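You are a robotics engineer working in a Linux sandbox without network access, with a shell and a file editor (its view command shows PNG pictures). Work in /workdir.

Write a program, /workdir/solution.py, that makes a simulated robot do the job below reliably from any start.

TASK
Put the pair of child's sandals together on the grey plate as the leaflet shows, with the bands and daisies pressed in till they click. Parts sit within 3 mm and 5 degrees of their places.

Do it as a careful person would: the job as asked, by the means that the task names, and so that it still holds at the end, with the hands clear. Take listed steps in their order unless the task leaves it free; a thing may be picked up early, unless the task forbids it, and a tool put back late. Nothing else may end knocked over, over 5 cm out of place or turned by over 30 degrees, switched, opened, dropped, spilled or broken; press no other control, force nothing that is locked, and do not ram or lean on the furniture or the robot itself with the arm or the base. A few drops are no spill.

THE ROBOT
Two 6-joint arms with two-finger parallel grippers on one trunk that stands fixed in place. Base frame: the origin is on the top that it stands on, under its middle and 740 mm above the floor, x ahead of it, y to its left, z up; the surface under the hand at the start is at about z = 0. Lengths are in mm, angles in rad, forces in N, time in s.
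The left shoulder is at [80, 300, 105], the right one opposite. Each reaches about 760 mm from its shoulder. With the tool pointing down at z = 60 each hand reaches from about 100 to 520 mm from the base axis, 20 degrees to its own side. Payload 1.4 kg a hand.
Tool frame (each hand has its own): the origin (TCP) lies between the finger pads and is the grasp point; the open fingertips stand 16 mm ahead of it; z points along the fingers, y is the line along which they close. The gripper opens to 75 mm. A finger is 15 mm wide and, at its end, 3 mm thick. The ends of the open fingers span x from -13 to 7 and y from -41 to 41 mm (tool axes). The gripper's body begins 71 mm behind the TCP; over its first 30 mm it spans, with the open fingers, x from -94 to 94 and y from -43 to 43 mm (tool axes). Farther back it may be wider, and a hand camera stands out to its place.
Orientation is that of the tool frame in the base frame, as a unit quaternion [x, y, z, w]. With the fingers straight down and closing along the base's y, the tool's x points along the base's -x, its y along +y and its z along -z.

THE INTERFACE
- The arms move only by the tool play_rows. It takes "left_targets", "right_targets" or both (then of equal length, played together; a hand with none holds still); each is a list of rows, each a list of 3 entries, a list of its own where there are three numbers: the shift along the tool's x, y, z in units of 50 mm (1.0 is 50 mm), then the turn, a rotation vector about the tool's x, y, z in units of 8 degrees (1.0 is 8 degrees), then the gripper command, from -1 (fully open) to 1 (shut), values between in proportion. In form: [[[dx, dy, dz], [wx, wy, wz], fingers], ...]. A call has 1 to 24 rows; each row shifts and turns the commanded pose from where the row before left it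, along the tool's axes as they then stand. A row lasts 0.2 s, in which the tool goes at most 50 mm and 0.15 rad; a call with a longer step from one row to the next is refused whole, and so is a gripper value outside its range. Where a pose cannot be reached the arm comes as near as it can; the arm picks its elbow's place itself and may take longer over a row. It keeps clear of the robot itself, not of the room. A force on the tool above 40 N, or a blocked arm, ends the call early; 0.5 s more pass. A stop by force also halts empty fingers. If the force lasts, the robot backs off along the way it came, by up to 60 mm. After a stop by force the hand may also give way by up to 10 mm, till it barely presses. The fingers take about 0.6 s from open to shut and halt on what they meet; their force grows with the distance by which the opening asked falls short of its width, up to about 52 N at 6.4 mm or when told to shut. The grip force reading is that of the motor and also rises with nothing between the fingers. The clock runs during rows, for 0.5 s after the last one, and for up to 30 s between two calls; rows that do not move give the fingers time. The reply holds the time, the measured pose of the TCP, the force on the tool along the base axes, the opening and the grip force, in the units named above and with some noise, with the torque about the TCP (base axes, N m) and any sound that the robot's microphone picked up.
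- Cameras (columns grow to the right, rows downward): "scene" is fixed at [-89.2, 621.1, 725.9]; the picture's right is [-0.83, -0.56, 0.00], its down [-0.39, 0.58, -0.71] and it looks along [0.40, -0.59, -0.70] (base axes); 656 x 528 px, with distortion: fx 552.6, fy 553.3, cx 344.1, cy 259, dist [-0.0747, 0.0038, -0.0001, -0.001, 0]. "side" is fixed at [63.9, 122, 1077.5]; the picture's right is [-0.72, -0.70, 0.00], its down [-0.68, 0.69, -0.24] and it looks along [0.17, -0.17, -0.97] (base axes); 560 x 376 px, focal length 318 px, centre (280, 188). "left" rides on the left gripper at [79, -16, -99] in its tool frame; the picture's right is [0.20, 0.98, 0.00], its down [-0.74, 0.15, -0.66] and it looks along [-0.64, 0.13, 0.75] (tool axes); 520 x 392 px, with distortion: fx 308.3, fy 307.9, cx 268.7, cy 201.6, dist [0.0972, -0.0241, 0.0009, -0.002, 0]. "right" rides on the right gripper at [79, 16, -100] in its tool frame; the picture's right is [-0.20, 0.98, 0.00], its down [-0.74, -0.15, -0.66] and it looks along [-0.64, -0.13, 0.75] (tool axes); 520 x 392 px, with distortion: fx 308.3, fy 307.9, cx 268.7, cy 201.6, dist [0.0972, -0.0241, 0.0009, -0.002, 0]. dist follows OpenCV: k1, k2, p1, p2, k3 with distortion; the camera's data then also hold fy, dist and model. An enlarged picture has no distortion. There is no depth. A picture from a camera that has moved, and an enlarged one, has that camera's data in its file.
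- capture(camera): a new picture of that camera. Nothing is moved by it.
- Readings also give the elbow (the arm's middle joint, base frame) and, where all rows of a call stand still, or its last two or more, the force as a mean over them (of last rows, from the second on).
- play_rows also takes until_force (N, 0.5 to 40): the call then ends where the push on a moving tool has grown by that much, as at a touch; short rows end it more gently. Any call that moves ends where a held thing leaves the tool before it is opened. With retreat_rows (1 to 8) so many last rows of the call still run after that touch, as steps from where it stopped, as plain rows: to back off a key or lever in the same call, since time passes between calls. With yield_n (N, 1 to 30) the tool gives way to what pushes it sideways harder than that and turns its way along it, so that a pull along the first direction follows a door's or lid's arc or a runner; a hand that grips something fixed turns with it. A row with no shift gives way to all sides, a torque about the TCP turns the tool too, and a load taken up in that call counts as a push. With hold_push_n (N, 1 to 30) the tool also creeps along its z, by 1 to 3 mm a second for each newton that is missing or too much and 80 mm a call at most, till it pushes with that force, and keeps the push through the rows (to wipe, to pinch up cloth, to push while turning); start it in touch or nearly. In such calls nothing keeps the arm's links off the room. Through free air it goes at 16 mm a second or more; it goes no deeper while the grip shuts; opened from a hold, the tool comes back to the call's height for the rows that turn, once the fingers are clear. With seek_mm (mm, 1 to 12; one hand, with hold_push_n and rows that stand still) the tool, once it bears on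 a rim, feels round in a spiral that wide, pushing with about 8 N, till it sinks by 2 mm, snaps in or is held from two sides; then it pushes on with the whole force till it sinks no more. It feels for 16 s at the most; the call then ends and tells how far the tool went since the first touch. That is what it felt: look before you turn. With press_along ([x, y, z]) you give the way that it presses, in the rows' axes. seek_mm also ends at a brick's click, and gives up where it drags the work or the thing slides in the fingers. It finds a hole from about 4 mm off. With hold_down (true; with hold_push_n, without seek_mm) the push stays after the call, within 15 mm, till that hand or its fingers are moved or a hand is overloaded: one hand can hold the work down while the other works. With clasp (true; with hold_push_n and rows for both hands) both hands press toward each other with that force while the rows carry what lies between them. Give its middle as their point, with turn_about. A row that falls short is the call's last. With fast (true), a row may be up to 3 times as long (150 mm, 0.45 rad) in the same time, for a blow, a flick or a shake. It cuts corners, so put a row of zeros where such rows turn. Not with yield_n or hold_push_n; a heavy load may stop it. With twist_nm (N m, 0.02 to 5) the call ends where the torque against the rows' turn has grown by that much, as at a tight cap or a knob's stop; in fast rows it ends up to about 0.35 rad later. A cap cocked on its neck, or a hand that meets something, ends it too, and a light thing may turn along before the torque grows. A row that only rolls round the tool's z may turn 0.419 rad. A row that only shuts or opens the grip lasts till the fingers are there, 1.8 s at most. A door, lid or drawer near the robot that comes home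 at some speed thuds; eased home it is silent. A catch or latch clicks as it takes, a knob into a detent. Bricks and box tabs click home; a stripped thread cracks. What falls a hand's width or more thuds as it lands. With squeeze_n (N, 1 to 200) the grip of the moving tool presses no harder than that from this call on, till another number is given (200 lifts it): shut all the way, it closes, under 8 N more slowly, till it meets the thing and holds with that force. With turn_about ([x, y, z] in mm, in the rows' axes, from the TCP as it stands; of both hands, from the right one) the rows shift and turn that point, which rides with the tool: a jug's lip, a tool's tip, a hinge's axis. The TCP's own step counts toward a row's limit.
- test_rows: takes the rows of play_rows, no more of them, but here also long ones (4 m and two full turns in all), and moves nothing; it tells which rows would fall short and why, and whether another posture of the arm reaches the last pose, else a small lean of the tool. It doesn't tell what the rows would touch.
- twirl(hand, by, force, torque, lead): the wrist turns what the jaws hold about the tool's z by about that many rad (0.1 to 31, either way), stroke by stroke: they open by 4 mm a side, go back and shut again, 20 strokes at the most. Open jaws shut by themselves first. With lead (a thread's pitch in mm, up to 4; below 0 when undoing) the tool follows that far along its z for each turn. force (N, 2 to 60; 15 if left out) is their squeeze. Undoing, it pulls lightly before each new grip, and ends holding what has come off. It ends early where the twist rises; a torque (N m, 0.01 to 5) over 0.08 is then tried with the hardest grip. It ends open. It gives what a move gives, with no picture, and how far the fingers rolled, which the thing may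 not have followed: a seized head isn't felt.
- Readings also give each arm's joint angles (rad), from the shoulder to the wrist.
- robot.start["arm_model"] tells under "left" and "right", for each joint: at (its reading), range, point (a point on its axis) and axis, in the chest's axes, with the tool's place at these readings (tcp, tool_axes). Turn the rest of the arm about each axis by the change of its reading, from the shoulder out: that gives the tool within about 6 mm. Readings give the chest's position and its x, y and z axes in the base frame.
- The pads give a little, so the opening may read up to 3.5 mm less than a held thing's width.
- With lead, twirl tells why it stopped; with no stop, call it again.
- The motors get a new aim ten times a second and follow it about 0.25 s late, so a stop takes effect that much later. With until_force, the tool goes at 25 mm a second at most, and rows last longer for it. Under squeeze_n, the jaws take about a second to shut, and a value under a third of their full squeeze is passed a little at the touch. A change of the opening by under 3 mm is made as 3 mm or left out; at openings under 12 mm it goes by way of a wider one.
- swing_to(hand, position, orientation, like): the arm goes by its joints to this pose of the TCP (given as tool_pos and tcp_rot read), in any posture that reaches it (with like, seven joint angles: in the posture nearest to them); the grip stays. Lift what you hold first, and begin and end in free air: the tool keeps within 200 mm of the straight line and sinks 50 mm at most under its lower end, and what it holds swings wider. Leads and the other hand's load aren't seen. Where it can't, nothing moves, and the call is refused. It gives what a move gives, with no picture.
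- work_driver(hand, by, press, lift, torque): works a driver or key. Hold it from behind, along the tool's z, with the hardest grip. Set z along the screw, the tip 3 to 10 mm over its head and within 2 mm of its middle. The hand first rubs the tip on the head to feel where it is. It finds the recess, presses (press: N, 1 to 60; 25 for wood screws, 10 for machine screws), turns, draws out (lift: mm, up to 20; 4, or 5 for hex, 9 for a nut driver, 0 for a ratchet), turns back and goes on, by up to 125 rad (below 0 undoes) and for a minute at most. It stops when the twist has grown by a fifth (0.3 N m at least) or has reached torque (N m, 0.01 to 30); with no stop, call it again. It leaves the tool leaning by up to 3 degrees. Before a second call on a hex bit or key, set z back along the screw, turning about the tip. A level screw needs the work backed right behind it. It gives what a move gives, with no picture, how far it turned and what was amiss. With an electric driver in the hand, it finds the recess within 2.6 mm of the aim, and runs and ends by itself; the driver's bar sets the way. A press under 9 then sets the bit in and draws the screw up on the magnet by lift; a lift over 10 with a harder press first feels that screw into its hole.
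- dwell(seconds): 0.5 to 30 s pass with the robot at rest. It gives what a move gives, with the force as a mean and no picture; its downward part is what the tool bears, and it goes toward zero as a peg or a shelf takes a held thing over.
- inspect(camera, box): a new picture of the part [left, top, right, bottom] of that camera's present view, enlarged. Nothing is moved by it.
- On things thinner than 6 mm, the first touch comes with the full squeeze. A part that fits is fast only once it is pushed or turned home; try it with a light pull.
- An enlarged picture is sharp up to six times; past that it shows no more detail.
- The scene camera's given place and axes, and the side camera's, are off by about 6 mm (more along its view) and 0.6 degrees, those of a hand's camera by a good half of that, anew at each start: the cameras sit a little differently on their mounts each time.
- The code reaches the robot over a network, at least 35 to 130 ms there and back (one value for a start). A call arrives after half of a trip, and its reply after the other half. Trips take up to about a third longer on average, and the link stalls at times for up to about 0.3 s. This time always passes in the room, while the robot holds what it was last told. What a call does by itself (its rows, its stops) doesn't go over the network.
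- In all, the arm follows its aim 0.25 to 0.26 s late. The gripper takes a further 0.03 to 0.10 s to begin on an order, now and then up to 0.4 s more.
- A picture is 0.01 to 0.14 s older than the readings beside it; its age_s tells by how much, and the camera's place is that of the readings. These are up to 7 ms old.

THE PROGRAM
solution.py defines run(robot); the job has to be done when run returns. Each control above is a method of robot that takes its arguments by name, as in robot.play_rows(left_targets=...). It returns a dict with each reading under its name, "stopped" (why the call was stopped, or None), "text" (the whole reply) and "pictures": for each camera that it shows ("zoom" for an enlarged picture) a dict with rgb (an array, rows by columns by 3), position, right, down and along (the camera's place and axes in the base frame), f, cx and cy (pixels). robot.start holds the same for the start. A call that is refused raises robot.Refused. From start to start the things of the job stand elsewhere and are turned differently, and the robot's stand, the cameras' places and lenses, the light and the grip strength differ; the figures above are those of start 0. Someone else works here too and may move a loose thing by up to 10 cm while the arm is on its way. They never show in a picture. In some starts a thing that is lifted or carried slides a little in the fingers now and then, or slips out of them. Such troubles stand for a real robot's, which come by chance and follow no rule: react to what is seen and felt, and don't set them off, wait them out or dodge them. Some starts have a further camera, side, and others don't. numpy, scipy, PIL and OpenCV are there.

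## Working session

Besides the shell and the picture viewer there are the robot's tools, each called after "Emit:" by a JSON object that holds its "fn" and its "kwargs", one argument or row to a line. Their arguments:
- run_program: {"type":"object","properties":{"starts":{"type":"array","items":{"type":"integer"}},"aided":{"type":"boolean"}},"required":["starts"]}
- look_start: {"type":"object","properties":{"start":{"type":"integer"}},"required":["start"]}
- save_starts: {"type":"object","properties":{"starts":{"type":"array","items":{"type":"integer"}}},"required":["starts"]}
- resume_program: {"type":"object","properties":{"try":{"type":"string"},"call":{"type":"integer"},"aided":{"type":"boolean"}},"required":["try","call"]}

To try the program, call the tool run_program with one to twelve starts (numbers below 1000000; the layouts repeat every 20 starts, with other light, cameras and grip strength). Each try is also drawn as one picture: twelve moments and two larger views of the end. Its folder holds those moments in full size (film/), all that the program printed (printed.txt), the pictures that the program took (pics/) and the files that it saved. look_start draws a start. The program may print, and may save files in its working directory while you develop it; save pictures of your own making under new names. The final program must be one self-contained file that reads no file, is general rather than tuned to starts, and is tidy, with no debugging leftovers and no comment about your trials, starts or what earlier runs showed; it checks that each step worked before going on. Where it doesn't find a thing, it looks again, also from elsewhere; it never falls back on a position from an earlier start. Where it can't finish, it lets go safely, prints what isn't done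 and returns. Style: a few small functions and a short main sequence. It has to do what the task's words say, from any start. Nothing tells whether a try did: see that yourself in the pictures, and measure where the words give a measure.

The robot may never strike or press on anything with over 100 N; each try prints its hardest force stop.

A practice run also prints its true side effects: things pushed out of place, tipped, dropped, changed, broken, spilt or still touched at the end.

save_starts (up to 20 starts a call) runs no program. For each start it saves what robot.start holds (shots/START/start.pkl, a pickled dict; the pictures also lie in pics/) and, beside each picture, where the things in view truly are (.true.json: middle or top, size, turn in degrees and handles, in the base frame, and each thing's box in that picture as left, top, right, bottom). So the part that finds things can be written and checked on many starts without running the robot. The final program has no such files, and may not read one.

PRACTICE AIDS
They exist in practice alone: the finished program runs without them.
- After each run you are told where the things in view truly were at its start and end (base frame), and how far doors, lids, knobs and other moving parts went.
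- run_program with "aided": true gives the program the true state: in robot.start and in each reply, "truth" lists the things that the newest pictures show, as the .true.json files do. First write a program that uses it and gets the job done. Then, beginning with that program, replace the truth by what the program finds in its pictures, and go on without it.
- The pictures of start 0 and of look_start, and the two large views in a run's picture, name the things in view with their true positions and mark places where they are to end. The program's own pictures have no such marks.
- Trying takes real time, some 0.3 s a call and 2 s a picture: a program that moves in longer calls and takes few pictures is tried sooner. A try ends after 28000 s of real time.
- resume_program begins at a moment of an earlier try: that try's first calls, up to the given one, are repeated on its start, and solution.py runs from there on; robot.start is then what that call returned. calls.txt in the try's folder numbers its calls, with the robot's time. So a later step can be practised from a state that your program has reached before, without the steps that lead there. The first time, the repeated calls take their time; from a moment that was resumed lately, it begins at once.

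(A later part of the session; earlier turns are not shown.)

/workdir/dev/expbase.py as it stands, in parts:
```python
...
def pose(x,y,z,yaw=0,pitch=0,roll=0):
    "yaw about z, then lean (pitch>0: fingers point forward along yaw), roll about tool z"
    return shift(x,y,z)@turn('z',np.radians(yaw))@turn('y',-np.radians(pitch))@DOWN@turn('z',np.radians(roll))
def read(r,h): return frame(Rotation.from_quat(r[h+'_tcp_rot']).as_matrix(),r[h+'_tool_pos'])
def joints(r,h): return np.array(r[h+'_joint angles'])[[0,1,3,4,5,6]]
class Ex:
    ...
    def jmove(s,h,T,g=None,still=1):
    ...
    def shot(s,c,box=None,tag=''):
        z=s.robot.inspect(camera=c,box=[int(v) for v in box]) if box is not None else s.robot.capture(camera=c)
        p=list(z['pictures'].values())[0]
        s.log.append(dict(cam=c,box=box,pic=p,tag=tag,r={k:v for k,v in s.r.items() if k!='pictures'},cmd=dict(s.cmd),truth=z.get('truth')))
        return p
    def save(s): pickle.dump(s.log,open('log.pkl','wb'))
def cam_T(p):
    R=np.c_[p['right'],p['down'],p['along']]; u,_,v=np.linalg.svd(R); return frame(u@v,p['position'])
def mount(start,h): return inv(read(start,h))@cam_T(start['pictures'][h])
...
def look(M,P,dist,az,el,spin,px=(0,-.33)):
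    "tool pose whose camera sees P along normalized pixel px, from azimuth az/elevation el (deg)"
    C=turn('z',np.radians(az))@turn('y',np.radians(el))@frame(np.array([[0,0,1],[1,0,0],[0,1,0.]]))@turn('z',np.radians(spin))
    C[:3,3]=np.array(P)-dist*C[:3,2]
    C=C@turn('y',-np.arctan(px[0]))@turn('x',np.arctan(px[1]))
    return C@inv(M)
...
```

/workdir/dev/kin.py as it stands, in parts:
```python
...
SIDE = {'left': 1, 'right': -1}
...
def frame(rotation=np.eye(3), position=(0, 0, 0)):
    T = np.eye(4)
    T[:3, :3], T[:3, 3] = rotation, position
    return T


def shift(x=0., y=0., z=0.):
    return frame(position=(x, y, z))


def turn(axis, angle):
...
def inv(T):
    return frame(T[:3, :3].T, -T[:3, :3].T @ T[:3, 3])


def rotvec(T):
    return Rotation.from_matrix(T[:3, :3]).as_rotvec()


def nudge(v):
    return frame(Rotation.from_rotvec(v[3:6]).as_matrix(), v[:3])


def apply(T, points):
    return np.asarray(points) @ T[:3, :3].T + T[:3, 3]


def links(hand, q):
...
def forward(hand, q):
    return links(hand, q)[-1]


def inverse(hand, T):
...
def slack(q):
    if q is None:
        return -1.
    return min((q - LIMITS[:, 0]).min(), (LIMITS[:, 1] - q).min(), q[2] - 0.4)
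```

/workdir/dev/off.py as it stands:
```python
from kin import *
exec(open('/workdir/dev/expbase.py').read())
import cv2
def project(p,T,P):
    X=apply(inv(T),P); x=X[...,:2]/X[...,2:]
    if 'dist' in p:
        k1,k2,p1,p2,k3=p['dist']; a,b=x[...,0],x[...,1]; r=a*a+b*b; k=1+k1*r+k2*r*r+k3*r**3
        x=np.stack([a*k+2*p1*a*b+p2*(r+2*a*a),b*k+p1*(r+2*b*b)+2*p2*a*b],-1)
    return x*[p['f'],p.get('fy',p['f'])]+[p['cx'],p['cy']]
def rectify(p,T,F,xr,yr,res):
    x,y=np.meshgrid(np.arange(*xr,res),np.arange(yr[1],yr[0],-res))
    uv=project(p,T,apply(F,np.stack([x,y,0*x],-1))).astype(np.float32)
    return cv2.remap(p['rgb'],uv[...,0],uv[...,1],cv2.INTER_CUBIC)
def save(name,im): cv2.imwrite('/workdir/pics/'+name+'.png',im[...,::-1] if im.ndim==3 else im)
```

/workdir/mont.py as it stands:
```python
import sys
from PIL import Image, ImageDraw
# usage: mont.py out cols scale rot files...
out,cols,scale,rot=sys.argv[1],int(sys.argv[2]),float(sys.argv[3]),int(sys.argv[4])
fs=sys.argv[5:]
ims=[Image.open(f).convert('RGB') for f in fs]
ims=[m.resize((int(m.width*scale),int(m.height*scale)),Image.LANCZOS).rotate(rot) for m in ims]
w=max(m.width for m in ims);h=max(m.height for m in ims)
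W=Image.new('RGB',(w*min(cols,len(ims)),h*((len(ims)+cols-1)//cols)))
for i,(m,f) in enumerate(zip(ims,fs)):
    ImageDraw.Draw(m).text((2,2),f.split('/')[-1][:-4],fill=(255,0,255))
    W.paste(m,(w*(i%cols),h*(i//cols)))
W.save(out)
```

View /workdir/pics/m.png

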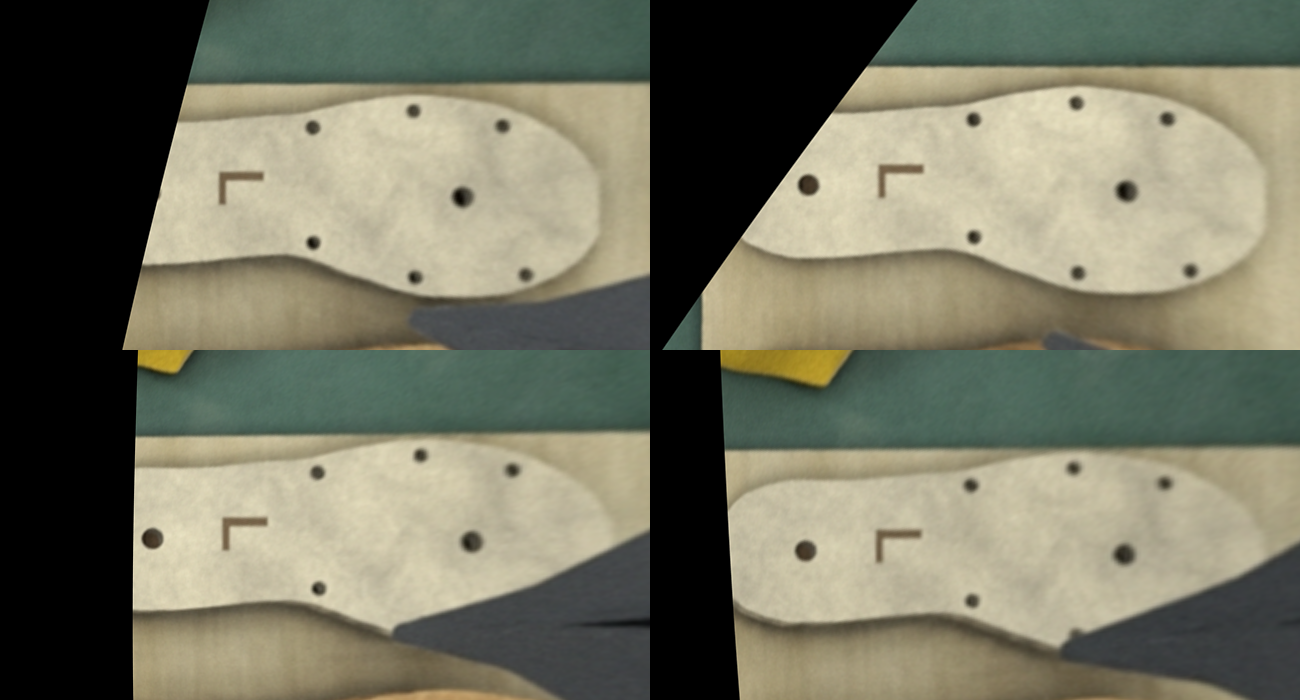

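```bash
cd /workdir/dev; cat > t3.py <<'E'
from off import *
from scipy.optimize import least_squares
from scipy.ndimage import map_coordinates, gaussian_filter
L=[l for l in pickle.load(open('/workdir/runs/006_start6/log.pkl','rb')) if l['tag']=='sole']
H=np.array([(-77.8,2),(49.8,-.4),(-11.4,28.4),(-11.4,-18.8),(29.8,34.8),(30.2,-33.2),(65.8,28.4),(75,-32.4)])
RAD=np.array([4.2,4.2]+[2.8]*6)
objs={'left':[shift(314,392,21)@turn('z',np.radians(1.3)),shift(317,292,30)@turn('z',np.radians(1.3))],'right':[shift(320,-391,21),shift(320,-291,30)]}
obs=[]
for i,l in enumerate(L):
    p=l['pic'];h=l['cam'];T=cam_T(p)
    for k,F in enumerate(objs[h]):
        Hh=H*[1,SIDE[h]];res=.4
        im=rectify(p,T,F,(-130,130),(-70,70),res).astype(np.float32).mean(2)
        lg=np.log(im+10)
        dog=gaussian_filter(lg,12)-gaussian_filter(lg,4)
        mx=(dog==cv2.dilate(dog,np.ones((15,15))))&(dog>.2)
        v,u=np.nonzero(mx);B=np.c_[-130+u*res,70-v*res]
        best=(0,None)
        for b in B:
            for hh in Hh:
                t=b-hh
                if np.linalg.norm(t)>25: continue
                d=np.linalg.norm(B[None]-(Hh+t)[:,None],axis=2)
                sc=np.maximum(0,1-(d.min(1)/5)**2).sum()
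                if sc>best[0]: best=(sc,d)
        if best[0]<3: continue
        for j in range(8):
            if best[1][j].min()>5: continue
            c=B[best[1][j].argmin()]
            an=np.linspace(0,2*np.pi,32,endpoint=False);D=np.c_[np.cos(an),np.sin(an)];rr=np.arange(1,7,.1)
            for it in range(3):
                P=c+D[:,None]*rr[None,:,None]
                pr=map_coordinates(im,[(70-P[...,1])/res,(P[...,0]+130)/res],order=3)
                g=np.gradient(gaussian_filter(pr,(0,2)),axis=1);g[:,abs(rr-RAD[j])>1.5]=0
                w=np.maximum(g-.6*g.max(1,keepdims=True),0);r=(w*rr).sum(1)/(w.sum(1)+1e-9)
                s=np.linalg.lstsq(np.c_[D,np.ones(32)],r,rcond=None)[0];c=c+s[:2]
            rms=(np.c_[D,np.ones(32)]@s-r).std()
            if rms<.25 and abs(s[2]-RAD[j])<.6 and pr[:,-1].min()>.6*np.median(pr[:,-1]):
                obs.append((i,k,j,*project(p,T,apply(F,[*c,0])),s[2]))
obs=np.array(obs);print(len(obs),[np.median(obs[obs[:,2]==j,5]).round(2) for j in range(8)],np.bincount(obs[:,0].astype(int)))
pickle.dump(obs,open('obs.pkl','wb'))
I,K,J=obs[:,:3].astype(int).T
def unpack(x):
    Hh=H+x[:16].reshape(8,2); O={'left':[objs['left'][0],objs['left'][1]@nudge(np.r_[x[16:19],0,0,x[19]])],'right':[objs['right'][0],objs['right'][1]@nudge(np.r_[x[20:23],0,0,x[23]])]}
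    return Hh,O,[cam_T(l['pic'])@nudge(x[24+6*i:30+6*i]*[1,1,1,.01,.01,.01]) for i,l in enumerate(L)]
def f(x):
    Hh,O,C=unpack(x);r=[]
    for i,l in enumerate(L):
        h=l['cam'];P=np.c_[Hh*[1,SIDE[h]],np.zeros(8)];P=np.array([apply(F,P) for F in O[h]])
        r.append((project(l['pic'],C[i],P[K[I==i],J[I==i]])-obs[I==i,3:5]).ravel())
    return np.r_[np.concatenate(r),x[24:]*.002,x[:16].reshape(8,2).mean(0)*10,(x[1]-x[3])*10,(np.linalg.norm(O['left'][1][:2,3]-O['left'][0][:2,3])-100)*10]
s=least_squares(f,np.zeros(24+6*len(L)),loss='soft_l1',f_scale=.2)
Hh,O,C=unpack(s.x);print(Hh,s.x[16:24],np.sqrt(np.mean(s.fun[:2*len(obs)]**2)),np.median(abs(s.fun[:2*len(obs)])))
for i,l in enumerate(L):
    T=cam_T(l['pic']);print(i,(I==i).sum(),C[i][:3,3]-T[:3,3],np.degrees(rotvec(C[i]@inv(T))),joints(l['r'],l['cam']))
pickle.dump((Hh,O,C),open('ba.pkl','wb'))
E
python3 t3.py
```

```text
299 [np.float64(4.18), np.float64(4.17), np.float64(2.7), np.float64(2.61), np.float64(2.69), np.float64(2.66), np.float64(2.73), np.float64(2.7)] [7 9 8 6 4 6 5 3 8 8 4 6 6 7 8 6 6 6 6 9 4 6 7 5 8 7 5 6 7 4 7 6 1 5 9 8 4 7 5 5 4 5 5 7 6 6 4 7 4 7]
[[-75.22   1.9 ]
 [ 48.68  -0.5 ]
 [ -9.93  27.89]
 [-10.26 -18.7 ]
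 [ 30.01  34.29]
 [ 29.53 -32.49]
 [ 64.81  27.91]
 [ 72.38 -31.51]] [-1.43  0.04  0.02  0.   -0.68 -0.04 -0.09 -0.  ] 0.04324839433863837 0.025324046910000675
0 7 [1.48 0.18 1.7 ] [1.91 1.73 0.14] [ 0.01  0.    1.74  1.42  1.69 -0.39]
1 9 [ 0.47 -0.13  1.93] [ 1.33  2.08 -0.02] [-0.06 -0.21  1.84  1.42  1.65 -0.86]
2 8 [-0.67 -1.97  0.4 ] [0.83 2.32 0.12] [-0.14 -0.24  1.99  1.26  1.54 -1.36]
3 6 [-0.37  5.29 -1.  ] [2.44 1.37 0.08] [ 0.18 -0.09  1.9   1.29  1.86  0.47]
4 4 [ 1.04 -0.54 -4.79] [ 1.79  3.15 -0.42] [-0.32  0.19  1.67  1.43  1.44  0.79]
5 6 [-0.16  1.59  0.17] [0.99 2.73 0.75] [-0.21 -0.4   2.09  1.2   1.46 -0.04]
6 5 [-0.19  0.37 -1.12] [1.66 2.67 0.04] [-0.25 -0.09  1.76  1.4   1.44  0.2 ]
7 3 [ 0.03  5.24 -1.26] [ 2.64  1.36 -0.07] [ 0.19 -0.02  1.83  1.4   1.89  0.62]
8 8 [0.26 0.54 1.2 ] [1.82 2.06 0.21] [-0.05 -0.19  2.01  1.17  1.67 -0.21]
9 8 [-0.32  3.51  0.61] [1.96 1.84 0.35] [ 0.07 -0.33  1.95  1.35  1.72 -0.02]
10 4 [ 3.17 -3.04  2.89] [ 1.92  1.94 -0.34] [ 0.    0.04  1.73  1.44  1.65 -1.09]
11 6 [ 0.14 -3.32  0.2 ] [ 1.12  2.39 -0.14] [-0.11 -0.06  1.81  1.41  1.59 -1.71]
12 6 [ 0.31 -0.21  1.61] [1.   2.78 0.49] [-0.3  -0.5   1.95  1.43  1.46 -0.42]
13 7 [-0.11  1.45 -4.96] [1.65 2.98 0.06] [-0.26  0.07  1.68  1.43  1.5   0.9 ]
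14 8 [ 0.77 -2.69  2.37] [0.58 2.92 0.14] [-0.4  -0.13  1.96  1.28  1.31 -1.  ]
15 6 [ 0.65  1.2  -3.17] [1.22 3.06 0.06] [-0.34  0.01  1.7   1.44  1.4   0.59]
16 6 [ 0.37 -1.8   0.09] [ 2.38  1.01 -0.12] [ 0.41 -0.17  2.    1.37  2.   -1.65]
17 6 [ 0.83 -0.82  2.2 ] [ 1.75  1.99 -0.05] [-0.03 -0.14  1.97  1.2   1.67 -0.64]
18 6 [ 0.39 -1.87  0.31] [ 1.99  1.18 -0.05] [ 0.27 -0.09  1.87  1.41  1.94 -1.68]
19 9 [ 0.33 -0.46  1.89] [1.3  2.12 0.02] [-0.09 -0.26  1.96  1.3   1.62 -0.83]
20 4 [ 1.58  1.8  -0.07] [ 2.08  1.83 -0.05] [-0.03  0.13  1.67  1.39  1.75  0.2 ]
21 6 [-0.06  1.59 -3.3 ] [1.51 3.12 0.43] [-0.23 -0.27  1.91  1.29  1.52  0.6 ]
22 7 [-0.46 -1.84 -7.69] [ 1.08  3.56 -0.3 ] [-0.44 -0.04  1.78  1.39  1.39  1.17]
23 5 [-2.42 -2.6  -3.42] [0.07 3.12 0.43] [-0.34 -0.33  2.12  1.22  1.32 -1.97]
24 8 [-0.17  0.74  1.27] [1.23 2.44 0.46] [-0.19 -0.26  1.89  1.36  1.52 -0.28]
25 7 [ 2.38 -1.59 -7.64] [-0.38  3.86 -0.54] [-0.72 -0.12  1.98  1.37  1.13  1.16]
26 5 [-4.43  3.03 -6.54] [ 2.04  2.48 -0.18] [-0.07  0.03  1.81  1.35  1.79  1.48]
27 6 [2.34 0.57 1.47] [ 2.27  1.84 -0.04] [-0.03  0.17  1.64  1.44  1.67 -0.12]
28 7 [-2.13  5.14 -4.76] [2.17 2.46 0.33] [ 0.03 -0.14  1.89  1.31  1.77  1.1 ]
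29 4 [-0.88 -1.67  1.04] [1.41 2.11 0.15] [ 0.   -0.18  1.98  1.24  1.57 -1.31]
30 7 [-2.43  5.62 -5.04] [2.51 1.94 0.19] [ 0.13 -0.06  1.75  1.42  1.79  1.14]
31 6 [-0.93  4.08 -0.99] [2.11 1.92 0.12] [ 0.05 -0.28  1.83  1.44  1.72  0.3 ]
32 1 [-1.17  1.77  0.29] [1.94 1.02 1.61] [0.1  0.14 1.7  1.44 1.82 0.81]
33 5 [ 0.09 -1.74 -0.41] [ 2.14  1.47 -0.08] [ 0.32 -0.18  1.94  1.41  1.92 -1.76]
34 9 [-0.58 -1.42 -0.2 ] [0.86 2.27 0.18] [-0.13 -0.36  2.    1.29  1.62 -1.34]
35 8 [-1.25 -0.34 -0.86] [0.64 2.11 0.34] [-0.21 -0.63  2.05  1.4   1.57 -1.19]
36 4 [-0.85 -2.17  1.44] [ 0.34 -1.96  0.94] [-0.32  0.1   1.74  1.39  1.56  1.17]
37 7 [-1.5  -3.7   1.08] [-0.15 -2.17  0.7 ] [-0.53  0.03  1.83  1.38  1.28  1.  ]
38 5 [-1.61 -2.87  1.87] [ 0.26 -2.32  0.82] [-0.31  0.14  1.67  1.41  1.47  1.22]
39 5 [-6.34  2.02 -1.51] [ 1.33 -1.8   1.07] [-0.02 -0.28  1.98  1.24  1.62  0.02]
40 4 [-8.61  0.94 -2.33] [ 0.66 -1.88  0.98] [-0.42 -0.08  1.84  1.37  1.27 -1.21]
41 5 [-7.46  1.22 -1.21] [ 0.54 -1.46  1.12] [-0.43 -0.1   1.91  1.28  1.27 -1.26]
42 5 [-4.21  1.86 -0.94] [ 0.98 -1.85  0.92] [-0.11 -0.28  1.86  1.45  1.59  0.26]
43 7 [-10.3   -0.86  -0.92] [ 0.34 -1.21  1.07] [-0.34 -0.32  2.    1.29  1.44 -1.94]
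44 6 [-8.14  3.06 -3.14] [ 1.37 -1.11  0.93] [ 0.12 -0.17  1.87  1.33  1.75 -0.41]
45 6 [-7.79  2.86 -1.97] [ 0.83 -1.65  0.79] [-0.23  0.02  1.81  1.31  1.45 -0.74]
46 4 [-12.71  -0.15  -1.38] [ 0.82 -0.8   0.63] [ 0.15 -0.1   1.89  1.31  1.81 -1.68]
47 7 [-8.63  2.55 -3.36] [ 0.93 -1.13  1.22] [ 0.01 -0.44  2.15  1.15  1.69 -0.81]
48 4 [-2.45 -0.97  2.5 ] [ 0.15 -2.01  1.16] [-0.17  0.05  1.7   1.41  1.66  1.49]
49 7 [-6.24  1.99 -1.71] [ 0.82 -1.67  0.93] [-0.26 -0.17  1.89  1.34  1.43 -0.49]
```

```bash
cd /workdir/dev; cat > t4.py <<'E'
from off import *
from scipy.optimize import least_squares
L=[l for l in pickle.load(open('/workdir/runs/006_start6/log.pkl','rb')) if l['tag']=='sole']
obs=pickle.load(open('obs.pkl','rb'));Hh,O,C=pickle.load(open('ba.pkl','rb'))
I,K,J=obs[:,:3].astype(int).T
st=pickle.load(open('/workdir/shots/6/start.pkl','rb'))
M0={h:np.mean([inv(read(l['r'],h))@cam_T(l['pic']) for l in L if l['cam']==h],0) for h in SIDE}
print(M0)
for h in SIDE:
    u,_,v=np.linalg.svd(M0[h][:3,:3]);M0[h][:3,:3]=u@v
AX=lambda h:[np.array(a,float) for a in ([0,0,-SIDE[h]],[0,1,0],[0,1,0],[0,1,0],[0,0,SIDE[h]],[-SIDE[h],0,0])]
def grav(h,q):
    F=links(h,q)
    com=[(1,[0,0,132],1.0),(2,[122,0,50],.8),(3,[50,0,0],.4),(4,[0,0,0],.35),(5,[70,0,-10],.6)]
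    tau=np.zeros(6)
    for j in range(6):
        for k,c,m in com:
            if k>=j: tau[j]+=F[j][:3,:3]@AX(h)[j]@np.cross(apply(F[k],c)-F[j][:3,3],[0,0,-9.81*m])/1000
    return tau
for h in SIDE:
  idx=[i for i,l in enumerate(L) if l['cam']==h]
  Q={i:inverse(h,cam_T(L[i]['pic'])@inv(M0[h])) for i in idx}
  TAU={i:grav(h,Q[i]) for i in idx}
  DIR={i:np.sign(Q[i]-Q.get(i-1,joints(st,h))) for i in idx}
  for name,mask in dict(off=[1,0,0,0],grav=[1,1,0,0],grav_sign=[1,1,1,0],grav_dir=[1,1,0,1],all=[1,1,1,1]).items():
    def f(x):
        r=[];a=x[:24].reshape(4,6)*np.array(mask)[:,None]*.01
        for i in idx:
            q=Q[i]+a[0]+a[1]*TAU[i]+a[2]*np.tanh(TAU[i]/.03)+a[3]*DIR[i]
            T=forward(h,q)@M0[h]@nudge(x[24:30]*[1,1,1,.01,.01,.01])
            P=np.c_[Hh*[1,SIDE[h]],np.zeros(8)]*(1+x[33]*.01);P=np.array([apply(O[h][0]@nudge([x[30],x[31],0,0,0,x[32]*.01])@inv(O[h][0])@F,P) for F in O[h]])
            r.append((project(L[i]['pic'],T,P[K[I==i],J[I==i]])-obs[I==i,3:5]).ravel())
        return np.r_[np.concatenate(r),x*.03]
    s=least_squares(f,np.zeros(34),loss='soft_l1',f_scale=.3)
    print(h,name,'rms',np.sqrt(np.mean(s.fun[:-34]**2)).round(3),'\n',s.x[:24].reshape(4,6)[np.array(mask)>0],s.x[24:30],s.x[30:])
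  print(np.array([TAU[i] for i in idx[:4]]))
E
python3 t4.py
```

```text
{'left': array([[  0.2 ,  -0.74,  -0.64,  78.55],
       [  0.98,   0.15,   0.13, -16.52],
       [ -0.  ,  -0.66,   0.75, -98.88],
       [  0.  ,   0.  ,   0.  ,   1.  ]]), 'right': array([[ -0.2 ,  -0.74,  -0.64,  79.27],
       [  0.98,  -0.15,  -0.13,  16.32],
       [  0.  ,  -0.66,   0.75, -99.76],
       [  0.  ,   0.  ,   0.  ,   1.  ]])}
left off rms 0.746 
 [[ 1.5  -0.35  3.04  3.04  3.13  1.77]] [-0.86  4.08  0.24 -0.75  1.06 -0.4 ] [-10.33  -2.29   1.    -0.69]
left grav rms 0.605 
 [[  1.59  -2.71  -0.65   4.35   3.16   1.78]
 [  0.     0.26   0.57   1.78   4.67 -14.35]] [-0.84  0.87  4.08 -0.33  1.08 -0.42] [-10.13  -2.28   1.03  -0.15]
left grav_sign rms 0.534 
 [[ 1.55 -0.85 -0.    4.06  3.23  1.45]
 [-0.    0.12  0.39  0.91  1.17  1.53]
 [-0.   -0.84 -0.03  0.1   0.2  -0.5 ]] [-0.54  1.18  3.87 -0.41  0.97 -0.51] [-8.59 -1.94  0.75 -0.26]
left grav_dir rms 0.427 
 [[  1.71  -1.78   0.13   4.48   3.29   1.7 ]
 [  0.     0.25   0.21   2.02   3.82 -12.28]
 [ -0.29  -0.06  -0.01  -0.07  -0.16  -0.02]] [-0.57  0.53  3.97 -0.43  1.06 -0.69] [-8.69 -2.01  1.04 -0.13]
left all rms 0.362 
 [[ 1.61 -0.5   0.22  4.35  3.31  1.45]
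 [-0.    0.14  0.08  1.13  1.14  0.17]
 [-0.   -0.5   0.22  0.13  0.15 -0.44]
 [-0.29 -0.03  0.02 -0.04 -0.18 -0.02]] [-0.42  0.57  4.03 -0.5   0.97 -0.69] [-7.34 -1.72  0.82 -0.14]
[[ 0.    4.28  4.27 -0.07 -0.07  0.01]
 [ 0.    2.9   4.35  0.09 -0.08  0.01]
 [ 0.    2.88  4.51  0.17 -0.04  0.01]
 [ 0.    3.75  4.37  0.01 -0.09  0.01]]
right off rms 0.521 
 [[-1.07 -0.28  0.69 -2.33 -1.5   2.33]] [ 4.14  0.27 -1.42 -0.55  1.95 -1.7 ] [ 5.66 -0.5  -2.16 -0.32]
right grav rms 0.367 
 [[-0.89 -3.    7.43 -3.12 -1.35  1.87]
 [-0.    0.27 -1.11  2.23  1.77 -6.69]] [ 3.48  1.98 -2.13 -0.1   2.1  -1.18] [ 3.08  0.06 -1.95 -0.11]
right grav_sign rms 0.351 
 [[-0.88 -1.43  2.98 -3.11 -1.33  1.84]
 [-0.    0.28 -0.81  1.73  0.62 -0.66]
 [ 0.   -1.45  2.99  0.07  0.09 -0.27]] [ 3.47  2.14 -2.12 -0.05  2.08 -1.21] [ 3.5  -0.12 -1.87 -0.05]
right grav_dir rms 0.346 
 [[-0.92 -2.5   6.59 -2.96 -1.36  1.87]
 [-0.    0.23 -1.01  2.12  1.44 -6.49]
 [-0.13  0.   -0.01 -0.02 -0.13 -0.04]] [ 3.46  1.41 -2.02 -0.28  2.08 -1.2 ] [ 3.6  -0.11 -1.94 -0.09]
right all rms 0.321 
 [[-0.86 -1.09  1.53 -3.34 -1.29  1.71]
 [-0.    0.21 -0.17  0.83 -0.93  0.01]
 [-0.   -1.06  1.55  0.14  0.11 -0.17]
 [-0.12 -0.06 -0.1  -0.07 -0.12 -0.03]] [ 3.34  2.19 -2.61 -0.28  2.07 -1.25] [ 4.39 -0.44 -1.69 -0.11]
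[[ 0.    4.91  4.22 -0.14  0.06  0.  ]
 [ 0.    4.41  4.2  -0.17  0.16 -0.  ]
 [ 0.    5.21  4.24 -0.13  0.1   0.  ]
 [ 0.    2.65  4.53  0.2  -0.02  0.  ]]
```

```bash
cd /workdir/dev; cat > cal6.py <<'E'
DQ={'left':np.array([1.5,-0.35,3.04,3.04,3.13,1.77])*.01,'right':np.array([-1.07,-0.28,0.69,-2.33,-1.5,2.33])*.01}
DM={'left':nudge(np.array([-0.86,4.08,0.24,-.0075,.0106,-.004])),'right':nudge(np.array([4.14,0.27,-1.42,-.0055,.0195,-.017]))}
def tocmd(h,T):
    q=inverse(h,T)
    return None if q is None else forward(h,q-DQ[h])
def totrue(h,T): return forward(h,inverse(h,T)+DQ[h])
E
cat > e3.py <<'E'
def run(robot):
    e=Ex(robot);rng=np.random.default_rng(2)
    M0={h:mount(robot.start,h) for h in SIDE};M={h:M0[h]@DM[h] for h in SIDE}
    def ok(h,T):
        if T is None or slack(inverse(h,T))<.05: return False
        pts=apply(T,[[0,0,16],[110,0,-100]]+[[x,y,z] for x in(-94,20) for y in(-45,45) for z in (-71,-130)])
        return pts[:,2].min()>62 and not ((pts[:,0]>520+.45*pts[:,2])&(abs(pts[:,1])<260)).any() and pts[:,0].max()<640
    def zoom(h,P,size,tag):
        p=e.shot(h,tag=tag+'_full');C=totrue(h,read(e.r,h))@M[h];X=apply(inv(C),P)
        u=X[:2]/X[2]*p['f']+[p['cx'],p['cy']];w=max(87,size/X[2]*p['f']*1.33)
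        u=np.clip(u,[w/2,w*.377],[520-w/2,392-w*.377])
        e.shot(h,[u[0]-w/2,u[1]-w*.377,u[0]+w/2,u[1]+w*.377],tag=tag)
    def via(h,T):
        A=e.cmd[h];q0,q=inverse(h,A),inverse(h,T)
        return all(ok(h,forward(h,q0+(q-q0)*t)) for t in np.linspace(0.1,1,12))
    for h,P,size,tag,n in (('left',(574,303,8),85,'middle',5),('left',(486,300,31),75,'ltoe',7),('left',(463,194,15),40,'daisy',4),('left',(380,190,30),50,'post',3),
          ('right',(468,-355,16),80,'instep',5),('right',(503,-297,31),75,'rtoe',6),('right',(503,-187,31),85,'middle',4),('right',(452,-242,21),40,'daisy',4)):
        k=0;prev=[]
        for tr in range(20000):
            az,el=rng.uniform(-150,150),rng.uniform(15,90)
            T=tocmd(h,look(M[h],P,rng.uniform(130,150+tr/40),az,el,rng.uniform(-60,60),px=(rng.uniform(-.3,.3),-.38)))
            v=np.array([np.cos(np.radians(az))*np.cos(np.radians(el)),np.sin(np.radians(az))*np.cos(np.radians(el)),np.sin(np.radians(el))])
            if any(v@w>.9 for w in prev) or not ok(h,T) or not via(h,T): continue
            prev.append(v);e.jmove(h,T,g=1,still=2);zoom(h,P,size,tag);k+=1
            if k==n: break
        print(tag,k)
        e.jmove(h,pose(380,280*SIDE[h],150,pitch=10))
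    e.jmove('left',pose(330,250,150,yaw=0,pitch=10),g=1)
    for g in (-1,1):
      for rr in (-75,15):
        T=pose(300,-60,150,yaw=15,pitch=0,roll=rr)
        e.jmove('right',tocmd('right',T),g=g,still=3)
        e.jmove('left',tocmd('left',look(M['left'],(300,-60,200),330,-90,10,0,px=(0,-.36))),still=2)
        zoom('left',(300,-60,200),170,'grip'); e.shot('right',tag='own'); e.shot('right',[130,60,390,256],tag='ownz')
    e.save()
E
cat kin.py expbase.py cal6.py e3.py > ../solution.py
```

```text
(no output)
```

Emit:
{"fn": "run_program", "kwargs": {
  "starts": [6]
}}

```text
start 6: the program ran to its end; ended at 159 s after 147 calls; force stops 0; side effects: none; picture: runs/007_start6/film.png
truly, at the start (base frame, mm): sandal assembly plate middle [327.0, -9.0, 8.0], turned -90.0 degrees; left sandal tread middle [319.0, 192.0, 29.0], turned 1.0 degrees; left cork platform middle [317.0, 292.0, 23.0], turned 1.0 degrees; left footbed middle [314.0, 392.0, 19.0], turned 1.0 degrees; right sandal tread middle [292.0, -130.0, 26.0], turned -143.0 degrees; right cork platform middle [320.0, -291.0, 23.0], turned 0.0 degrees; right footbed middle [320.0, -391.0, 19.0], turned 0.0 degrees; instep band middle [500.0, 422.0, 23.0], turned 68.0 degrees; middle band middle [582.0, 305.0, 8.0], turned 63.0 degrees; left toe band middle [494.0, 302.0, 31.0], turned 1.0 degrees; daisy stud middle [471.0, 196.0, 15.0], turned 120.0 degrees; instep band middle [463.0, -355.0, 16.0], turned 59.0 degrees; middle band middle [498.0, -187.0, 32.0], turned 0.0 degrees; right toe band middle [498.0, -297.0, 31.0], turned 0.0 degrees; daisy stud middle [447.0, -242.0, 21.0], turned -90.0 degrees; left sandal parts board middle [359.0, 293.0, 11.0], turned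 -89.0 degrees
truly, at the end (base frame, mm): sandal assembly plate middle [327.0, -9.0, 8.0], turned -90.0 degrees; left sandal tread middle [319.0, 192.0, 29.0], turned 1.0 degrees; left cork platform middle [317.0, 292.0, 23.0], turned 1.0 degrees; left footbed middle [314.0, 392.0, 19.0], turned 1.0 degrees; right sandal tread middle [292.0, -130.0, 26.0], turned -143.0 degrees; right cork platform middle [320.0, -291.0, 23.0], turned 0.0 degrees; right footbed middle [320.0, -391.0, 19.0], turned 0.0 degrees; instep band middle [500.0, 422.0, 23.0], turned 68.0 degrees; middle band middle [582.0, 305.0, 8.0], turned 63.0 degrees; left toe band middle [494.0, 302.0, 31.0], turned 1.0 degrees; daisy stud middle [471.0, 196.0, 15.0], turned 120.0 degrees; instep band middle [463.0, -355.0, 16.0], turned 83.0 degrees; middle band middle [498.0, -187.0, 32.0], turned 0.0 degrees; right toe band middle [498.0, -297.0, 31.0], turned 0.0 degrees; daisy stud middle [447.0, -242.0, 21.0], turned -90.0 degrees; right sandal parts board middle [362.0, -292.0, 11.0], turned -90.0 degrees
middle 5
ltoe 7
daisy 4
post 3
instep 5
rtoe 6
middle 4
daisy 4
```

```bash
cd /workdir; L=($(ls runs/007_start6/pics/*_zoom.png)); python3 mont.py pics/m.png 4 0.9 180 ${L[@]:0:12}; python3 mont.py pics/m2.png 4 0.9 180 ${L[@]:12:12};  python3 mont.py pics/m3.png 4 0.9 180 ${L[@]:24:14}; python3 mont.py pics/m4.png 4 0.9 180 ${L[@]:38:8}
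```

```text
(no output)
```

View /workdir/pics/m.png

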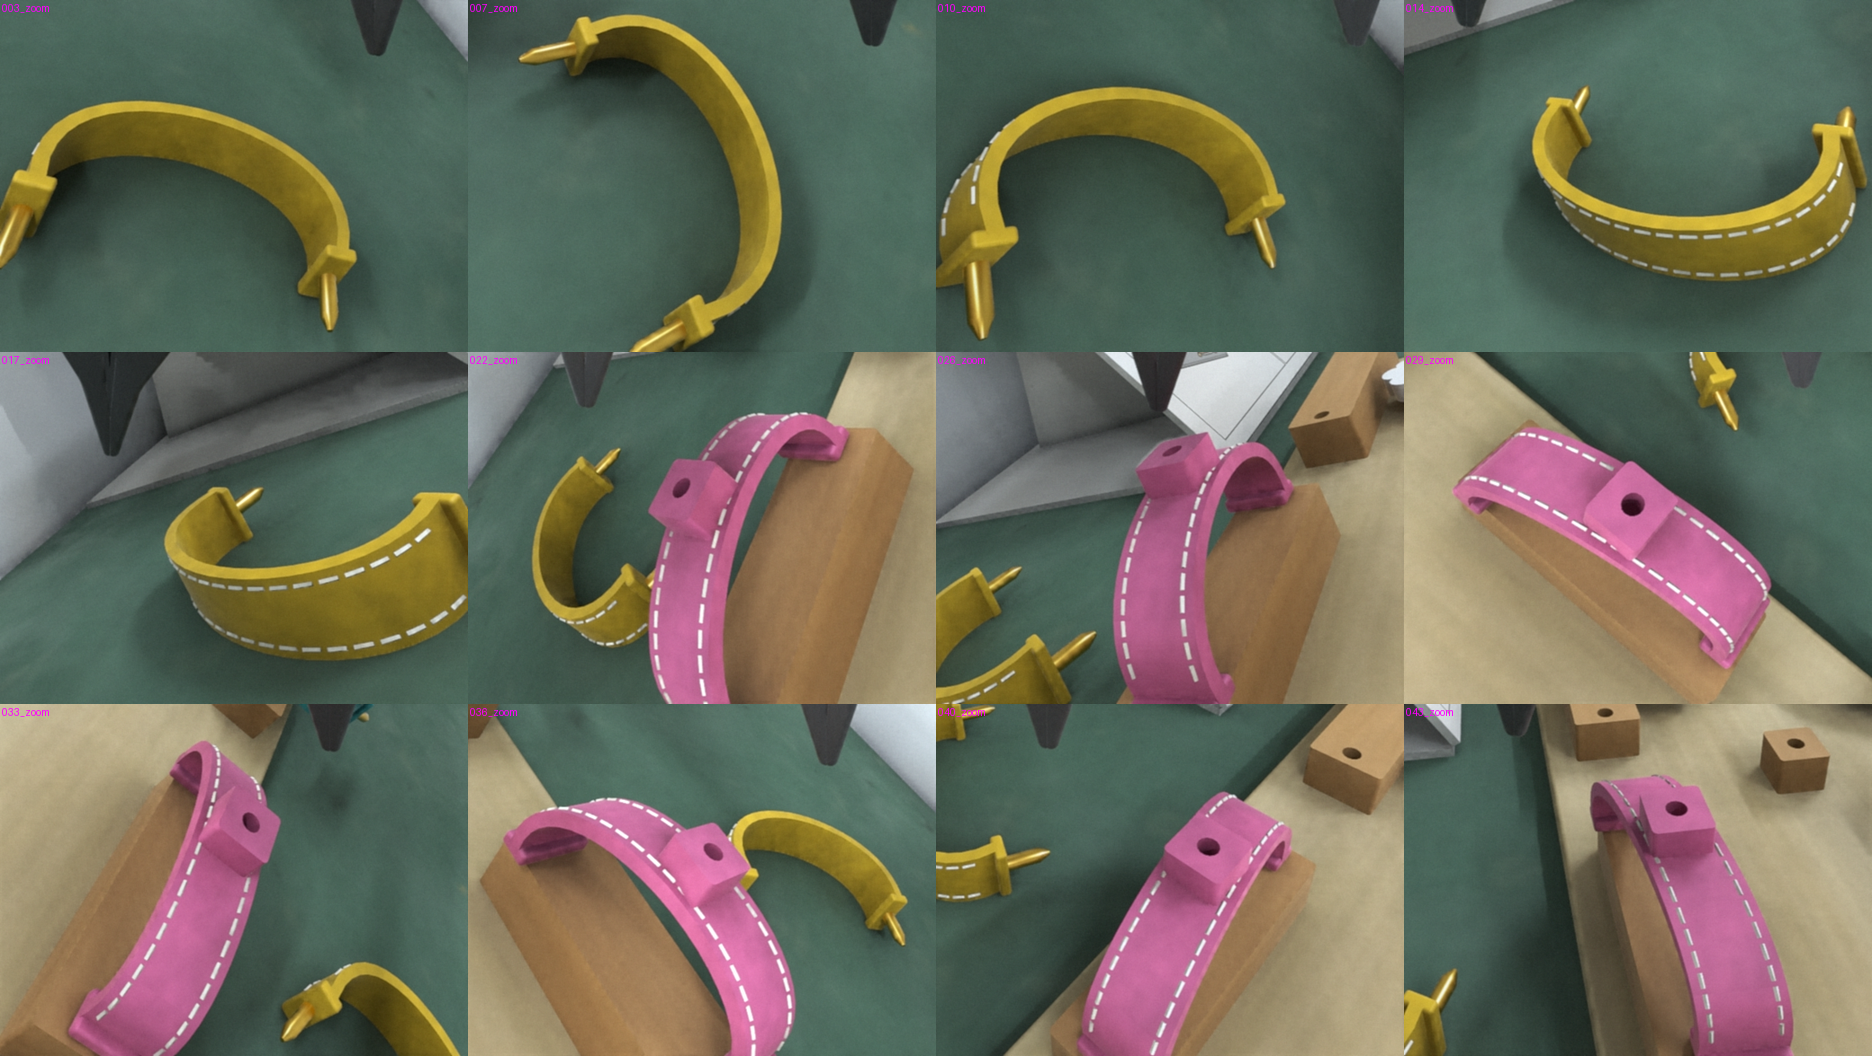

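View /workdir/pics/m2.png

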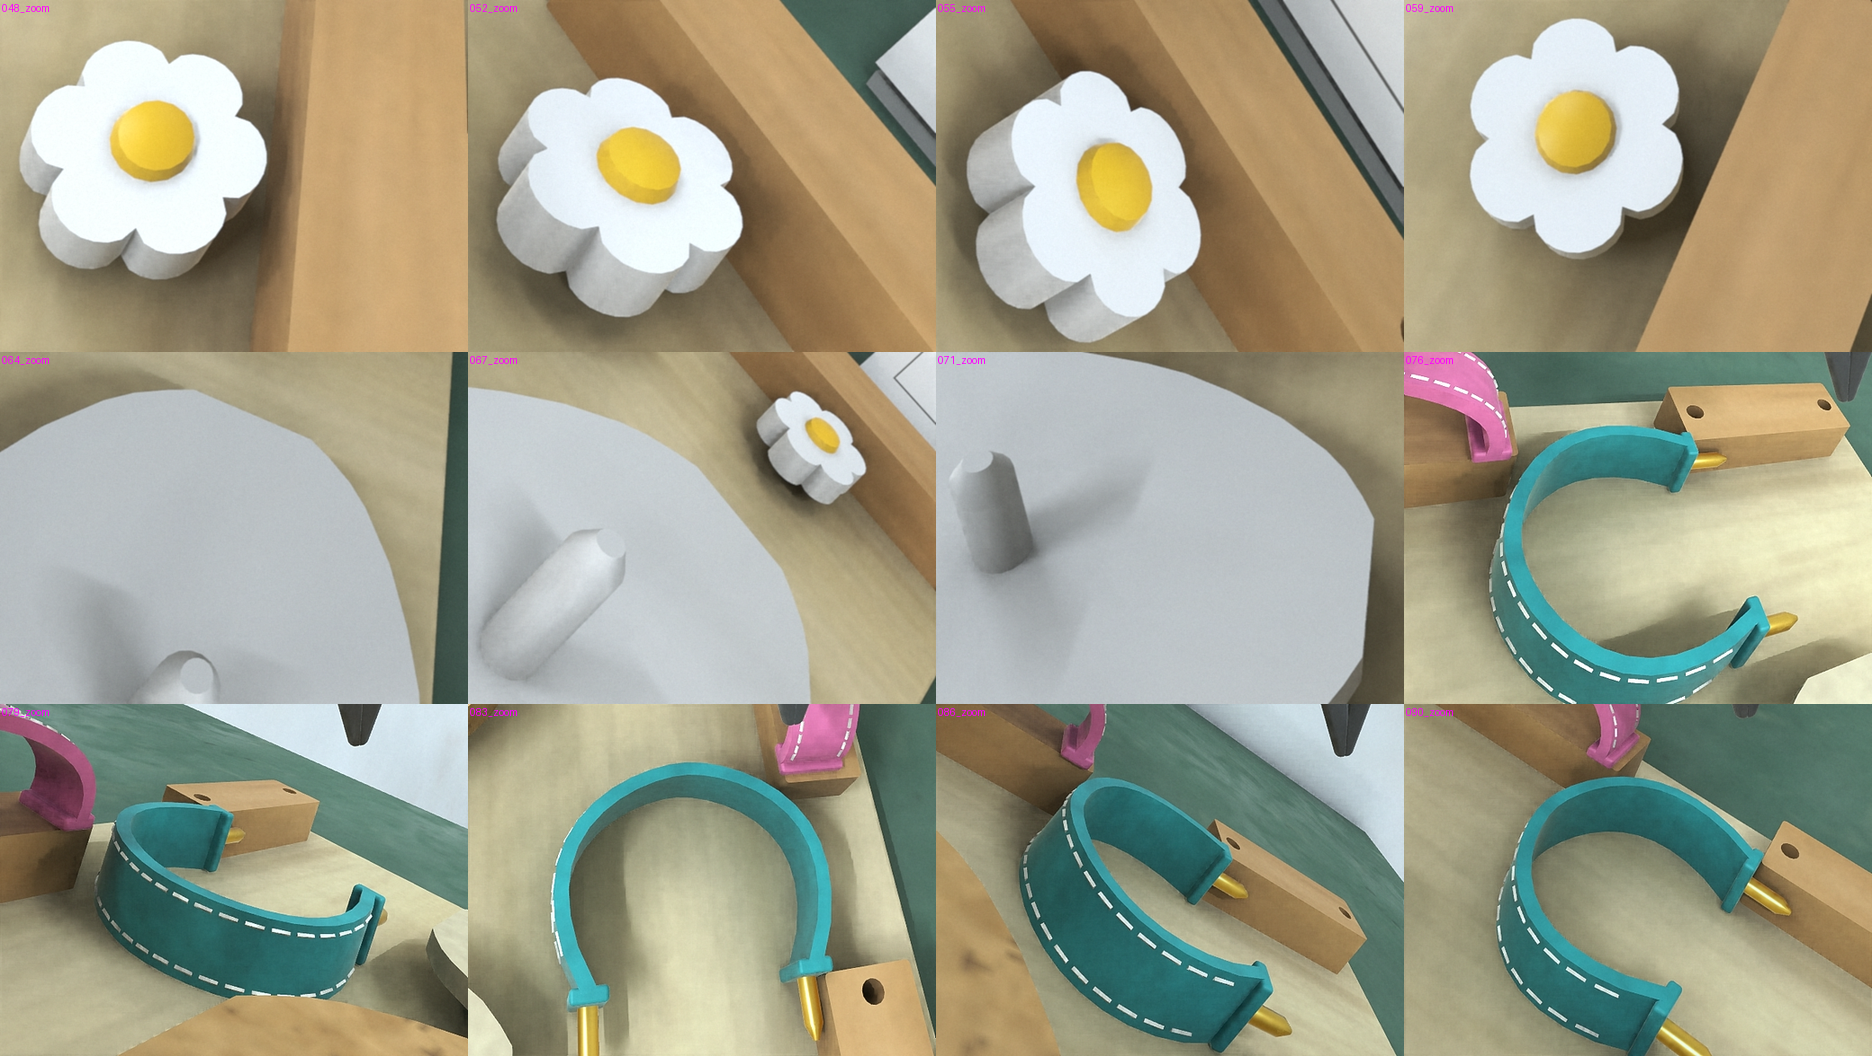

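View /workdir/pics/m4.png

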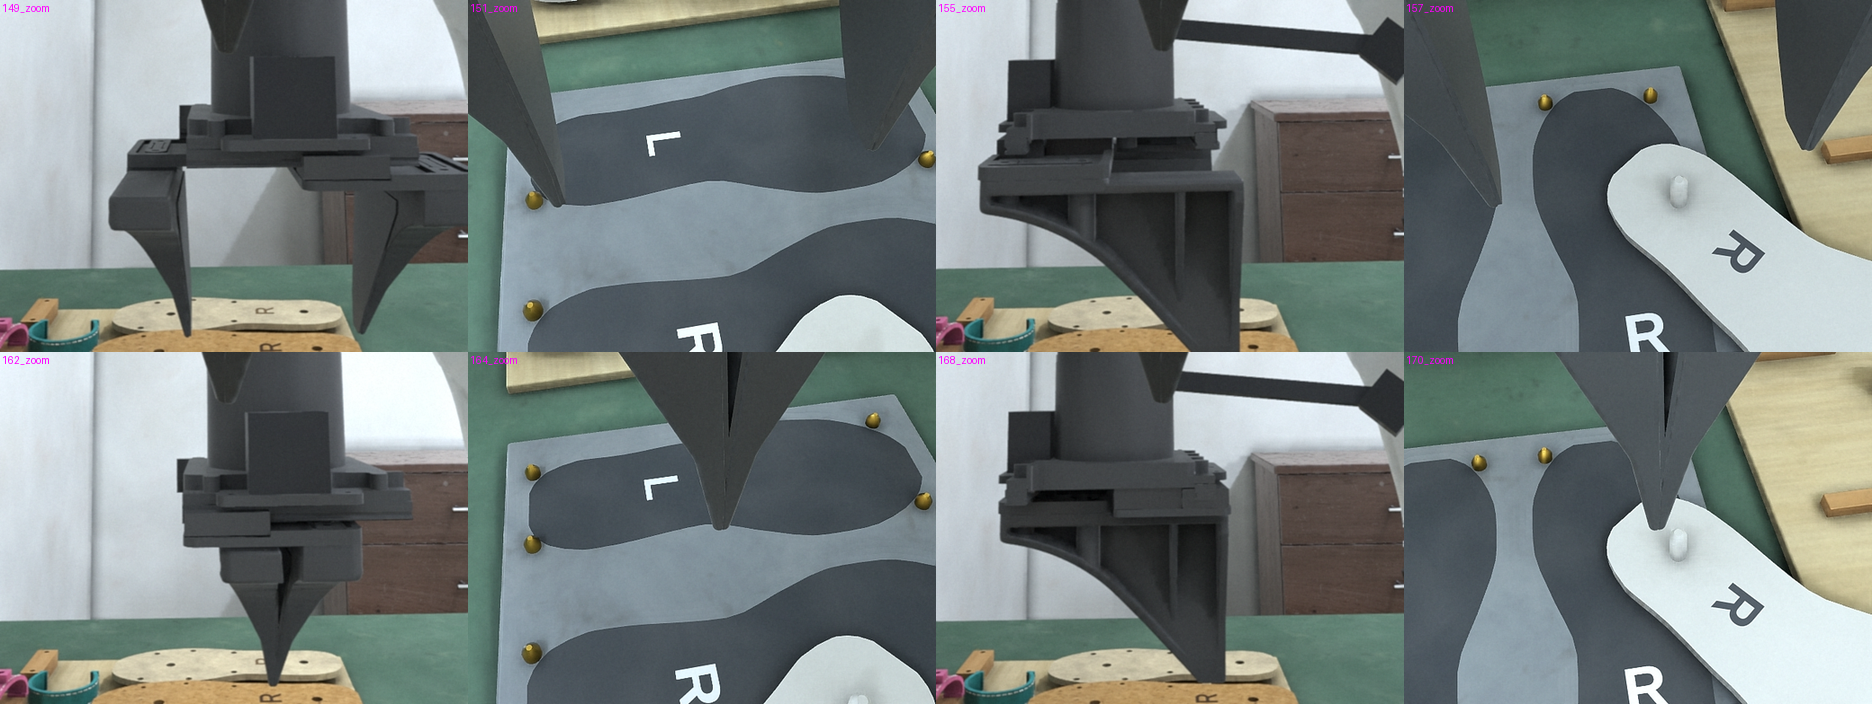

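```bash
cd /workdir/dev; cat >> off.py <<'E'
def grid(im,xr,yr,res,step=10):
    im=im.copy()
    for x in range(int(np.ceil(xr[0]/step))*step,int(xr[1]),step):
        u=int(round((x-xr[0])/res)); im[:,u]=im[:,u]*.6+np.array([255,60,60])*.4; cv2.putText(im,str(x),(u+1,10),0,.35,(255,255,0),1)
    for y in range(int(np.ceil((yr[0]+.01)/step))*step,int(yr[1]),step):
        v=int(round((yr[1]-y)/res)); im[v]=im[v]*.6+np.array([255,60,60])*.4; cv2.putText(im,str(y),(1,v-1),0,.35,(255,255,0),1)
    return im
E
cat > t5.py <<'E'
from off import *
exec(open('cal6.py').read())
L=pickle.load(open('/workdir/runs/007_start6/log.pkl','rb'))
G=[l for l in L if l['tag']=='grip']
out=[]
for l,F in zip([G[0],G[2],G[3]],[frame(np.array([[0,1,0],[0,0,-1],[-1,0,0.]]).T[:,[0,1,2]],(0,0,0))]*2+[frame(np.array([[1,0,0],[0,0,-1],[0,1,0.]]).T)]):
    p=l['pic'];T=cam_T(p);R=read(l['r'],'left');M=inv(R)@T;C=totrue('left',R)@M@DM['left']
    tool=totrue('right',read(l['r'],'right'))
    im=rectify(p,C,tool@F,(-110,110),(-30,150),.33); im=(255*(im/255.)**.5).astype(np.uint8)
    out.append(grid(im,(-110,110),(-30,150),.33)); print(apply(inv(tool),C[:3,3]),l['r']['right_grip_width'])
save('m',np.hstack(out))
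E
python3 t5.py
```

```text
[-325.86   -0.32 -104.33] 74.8
[-327.81    0.57 -106.84] 0.0
[  -5.26  327.12 -106.3 ] 0.0
```

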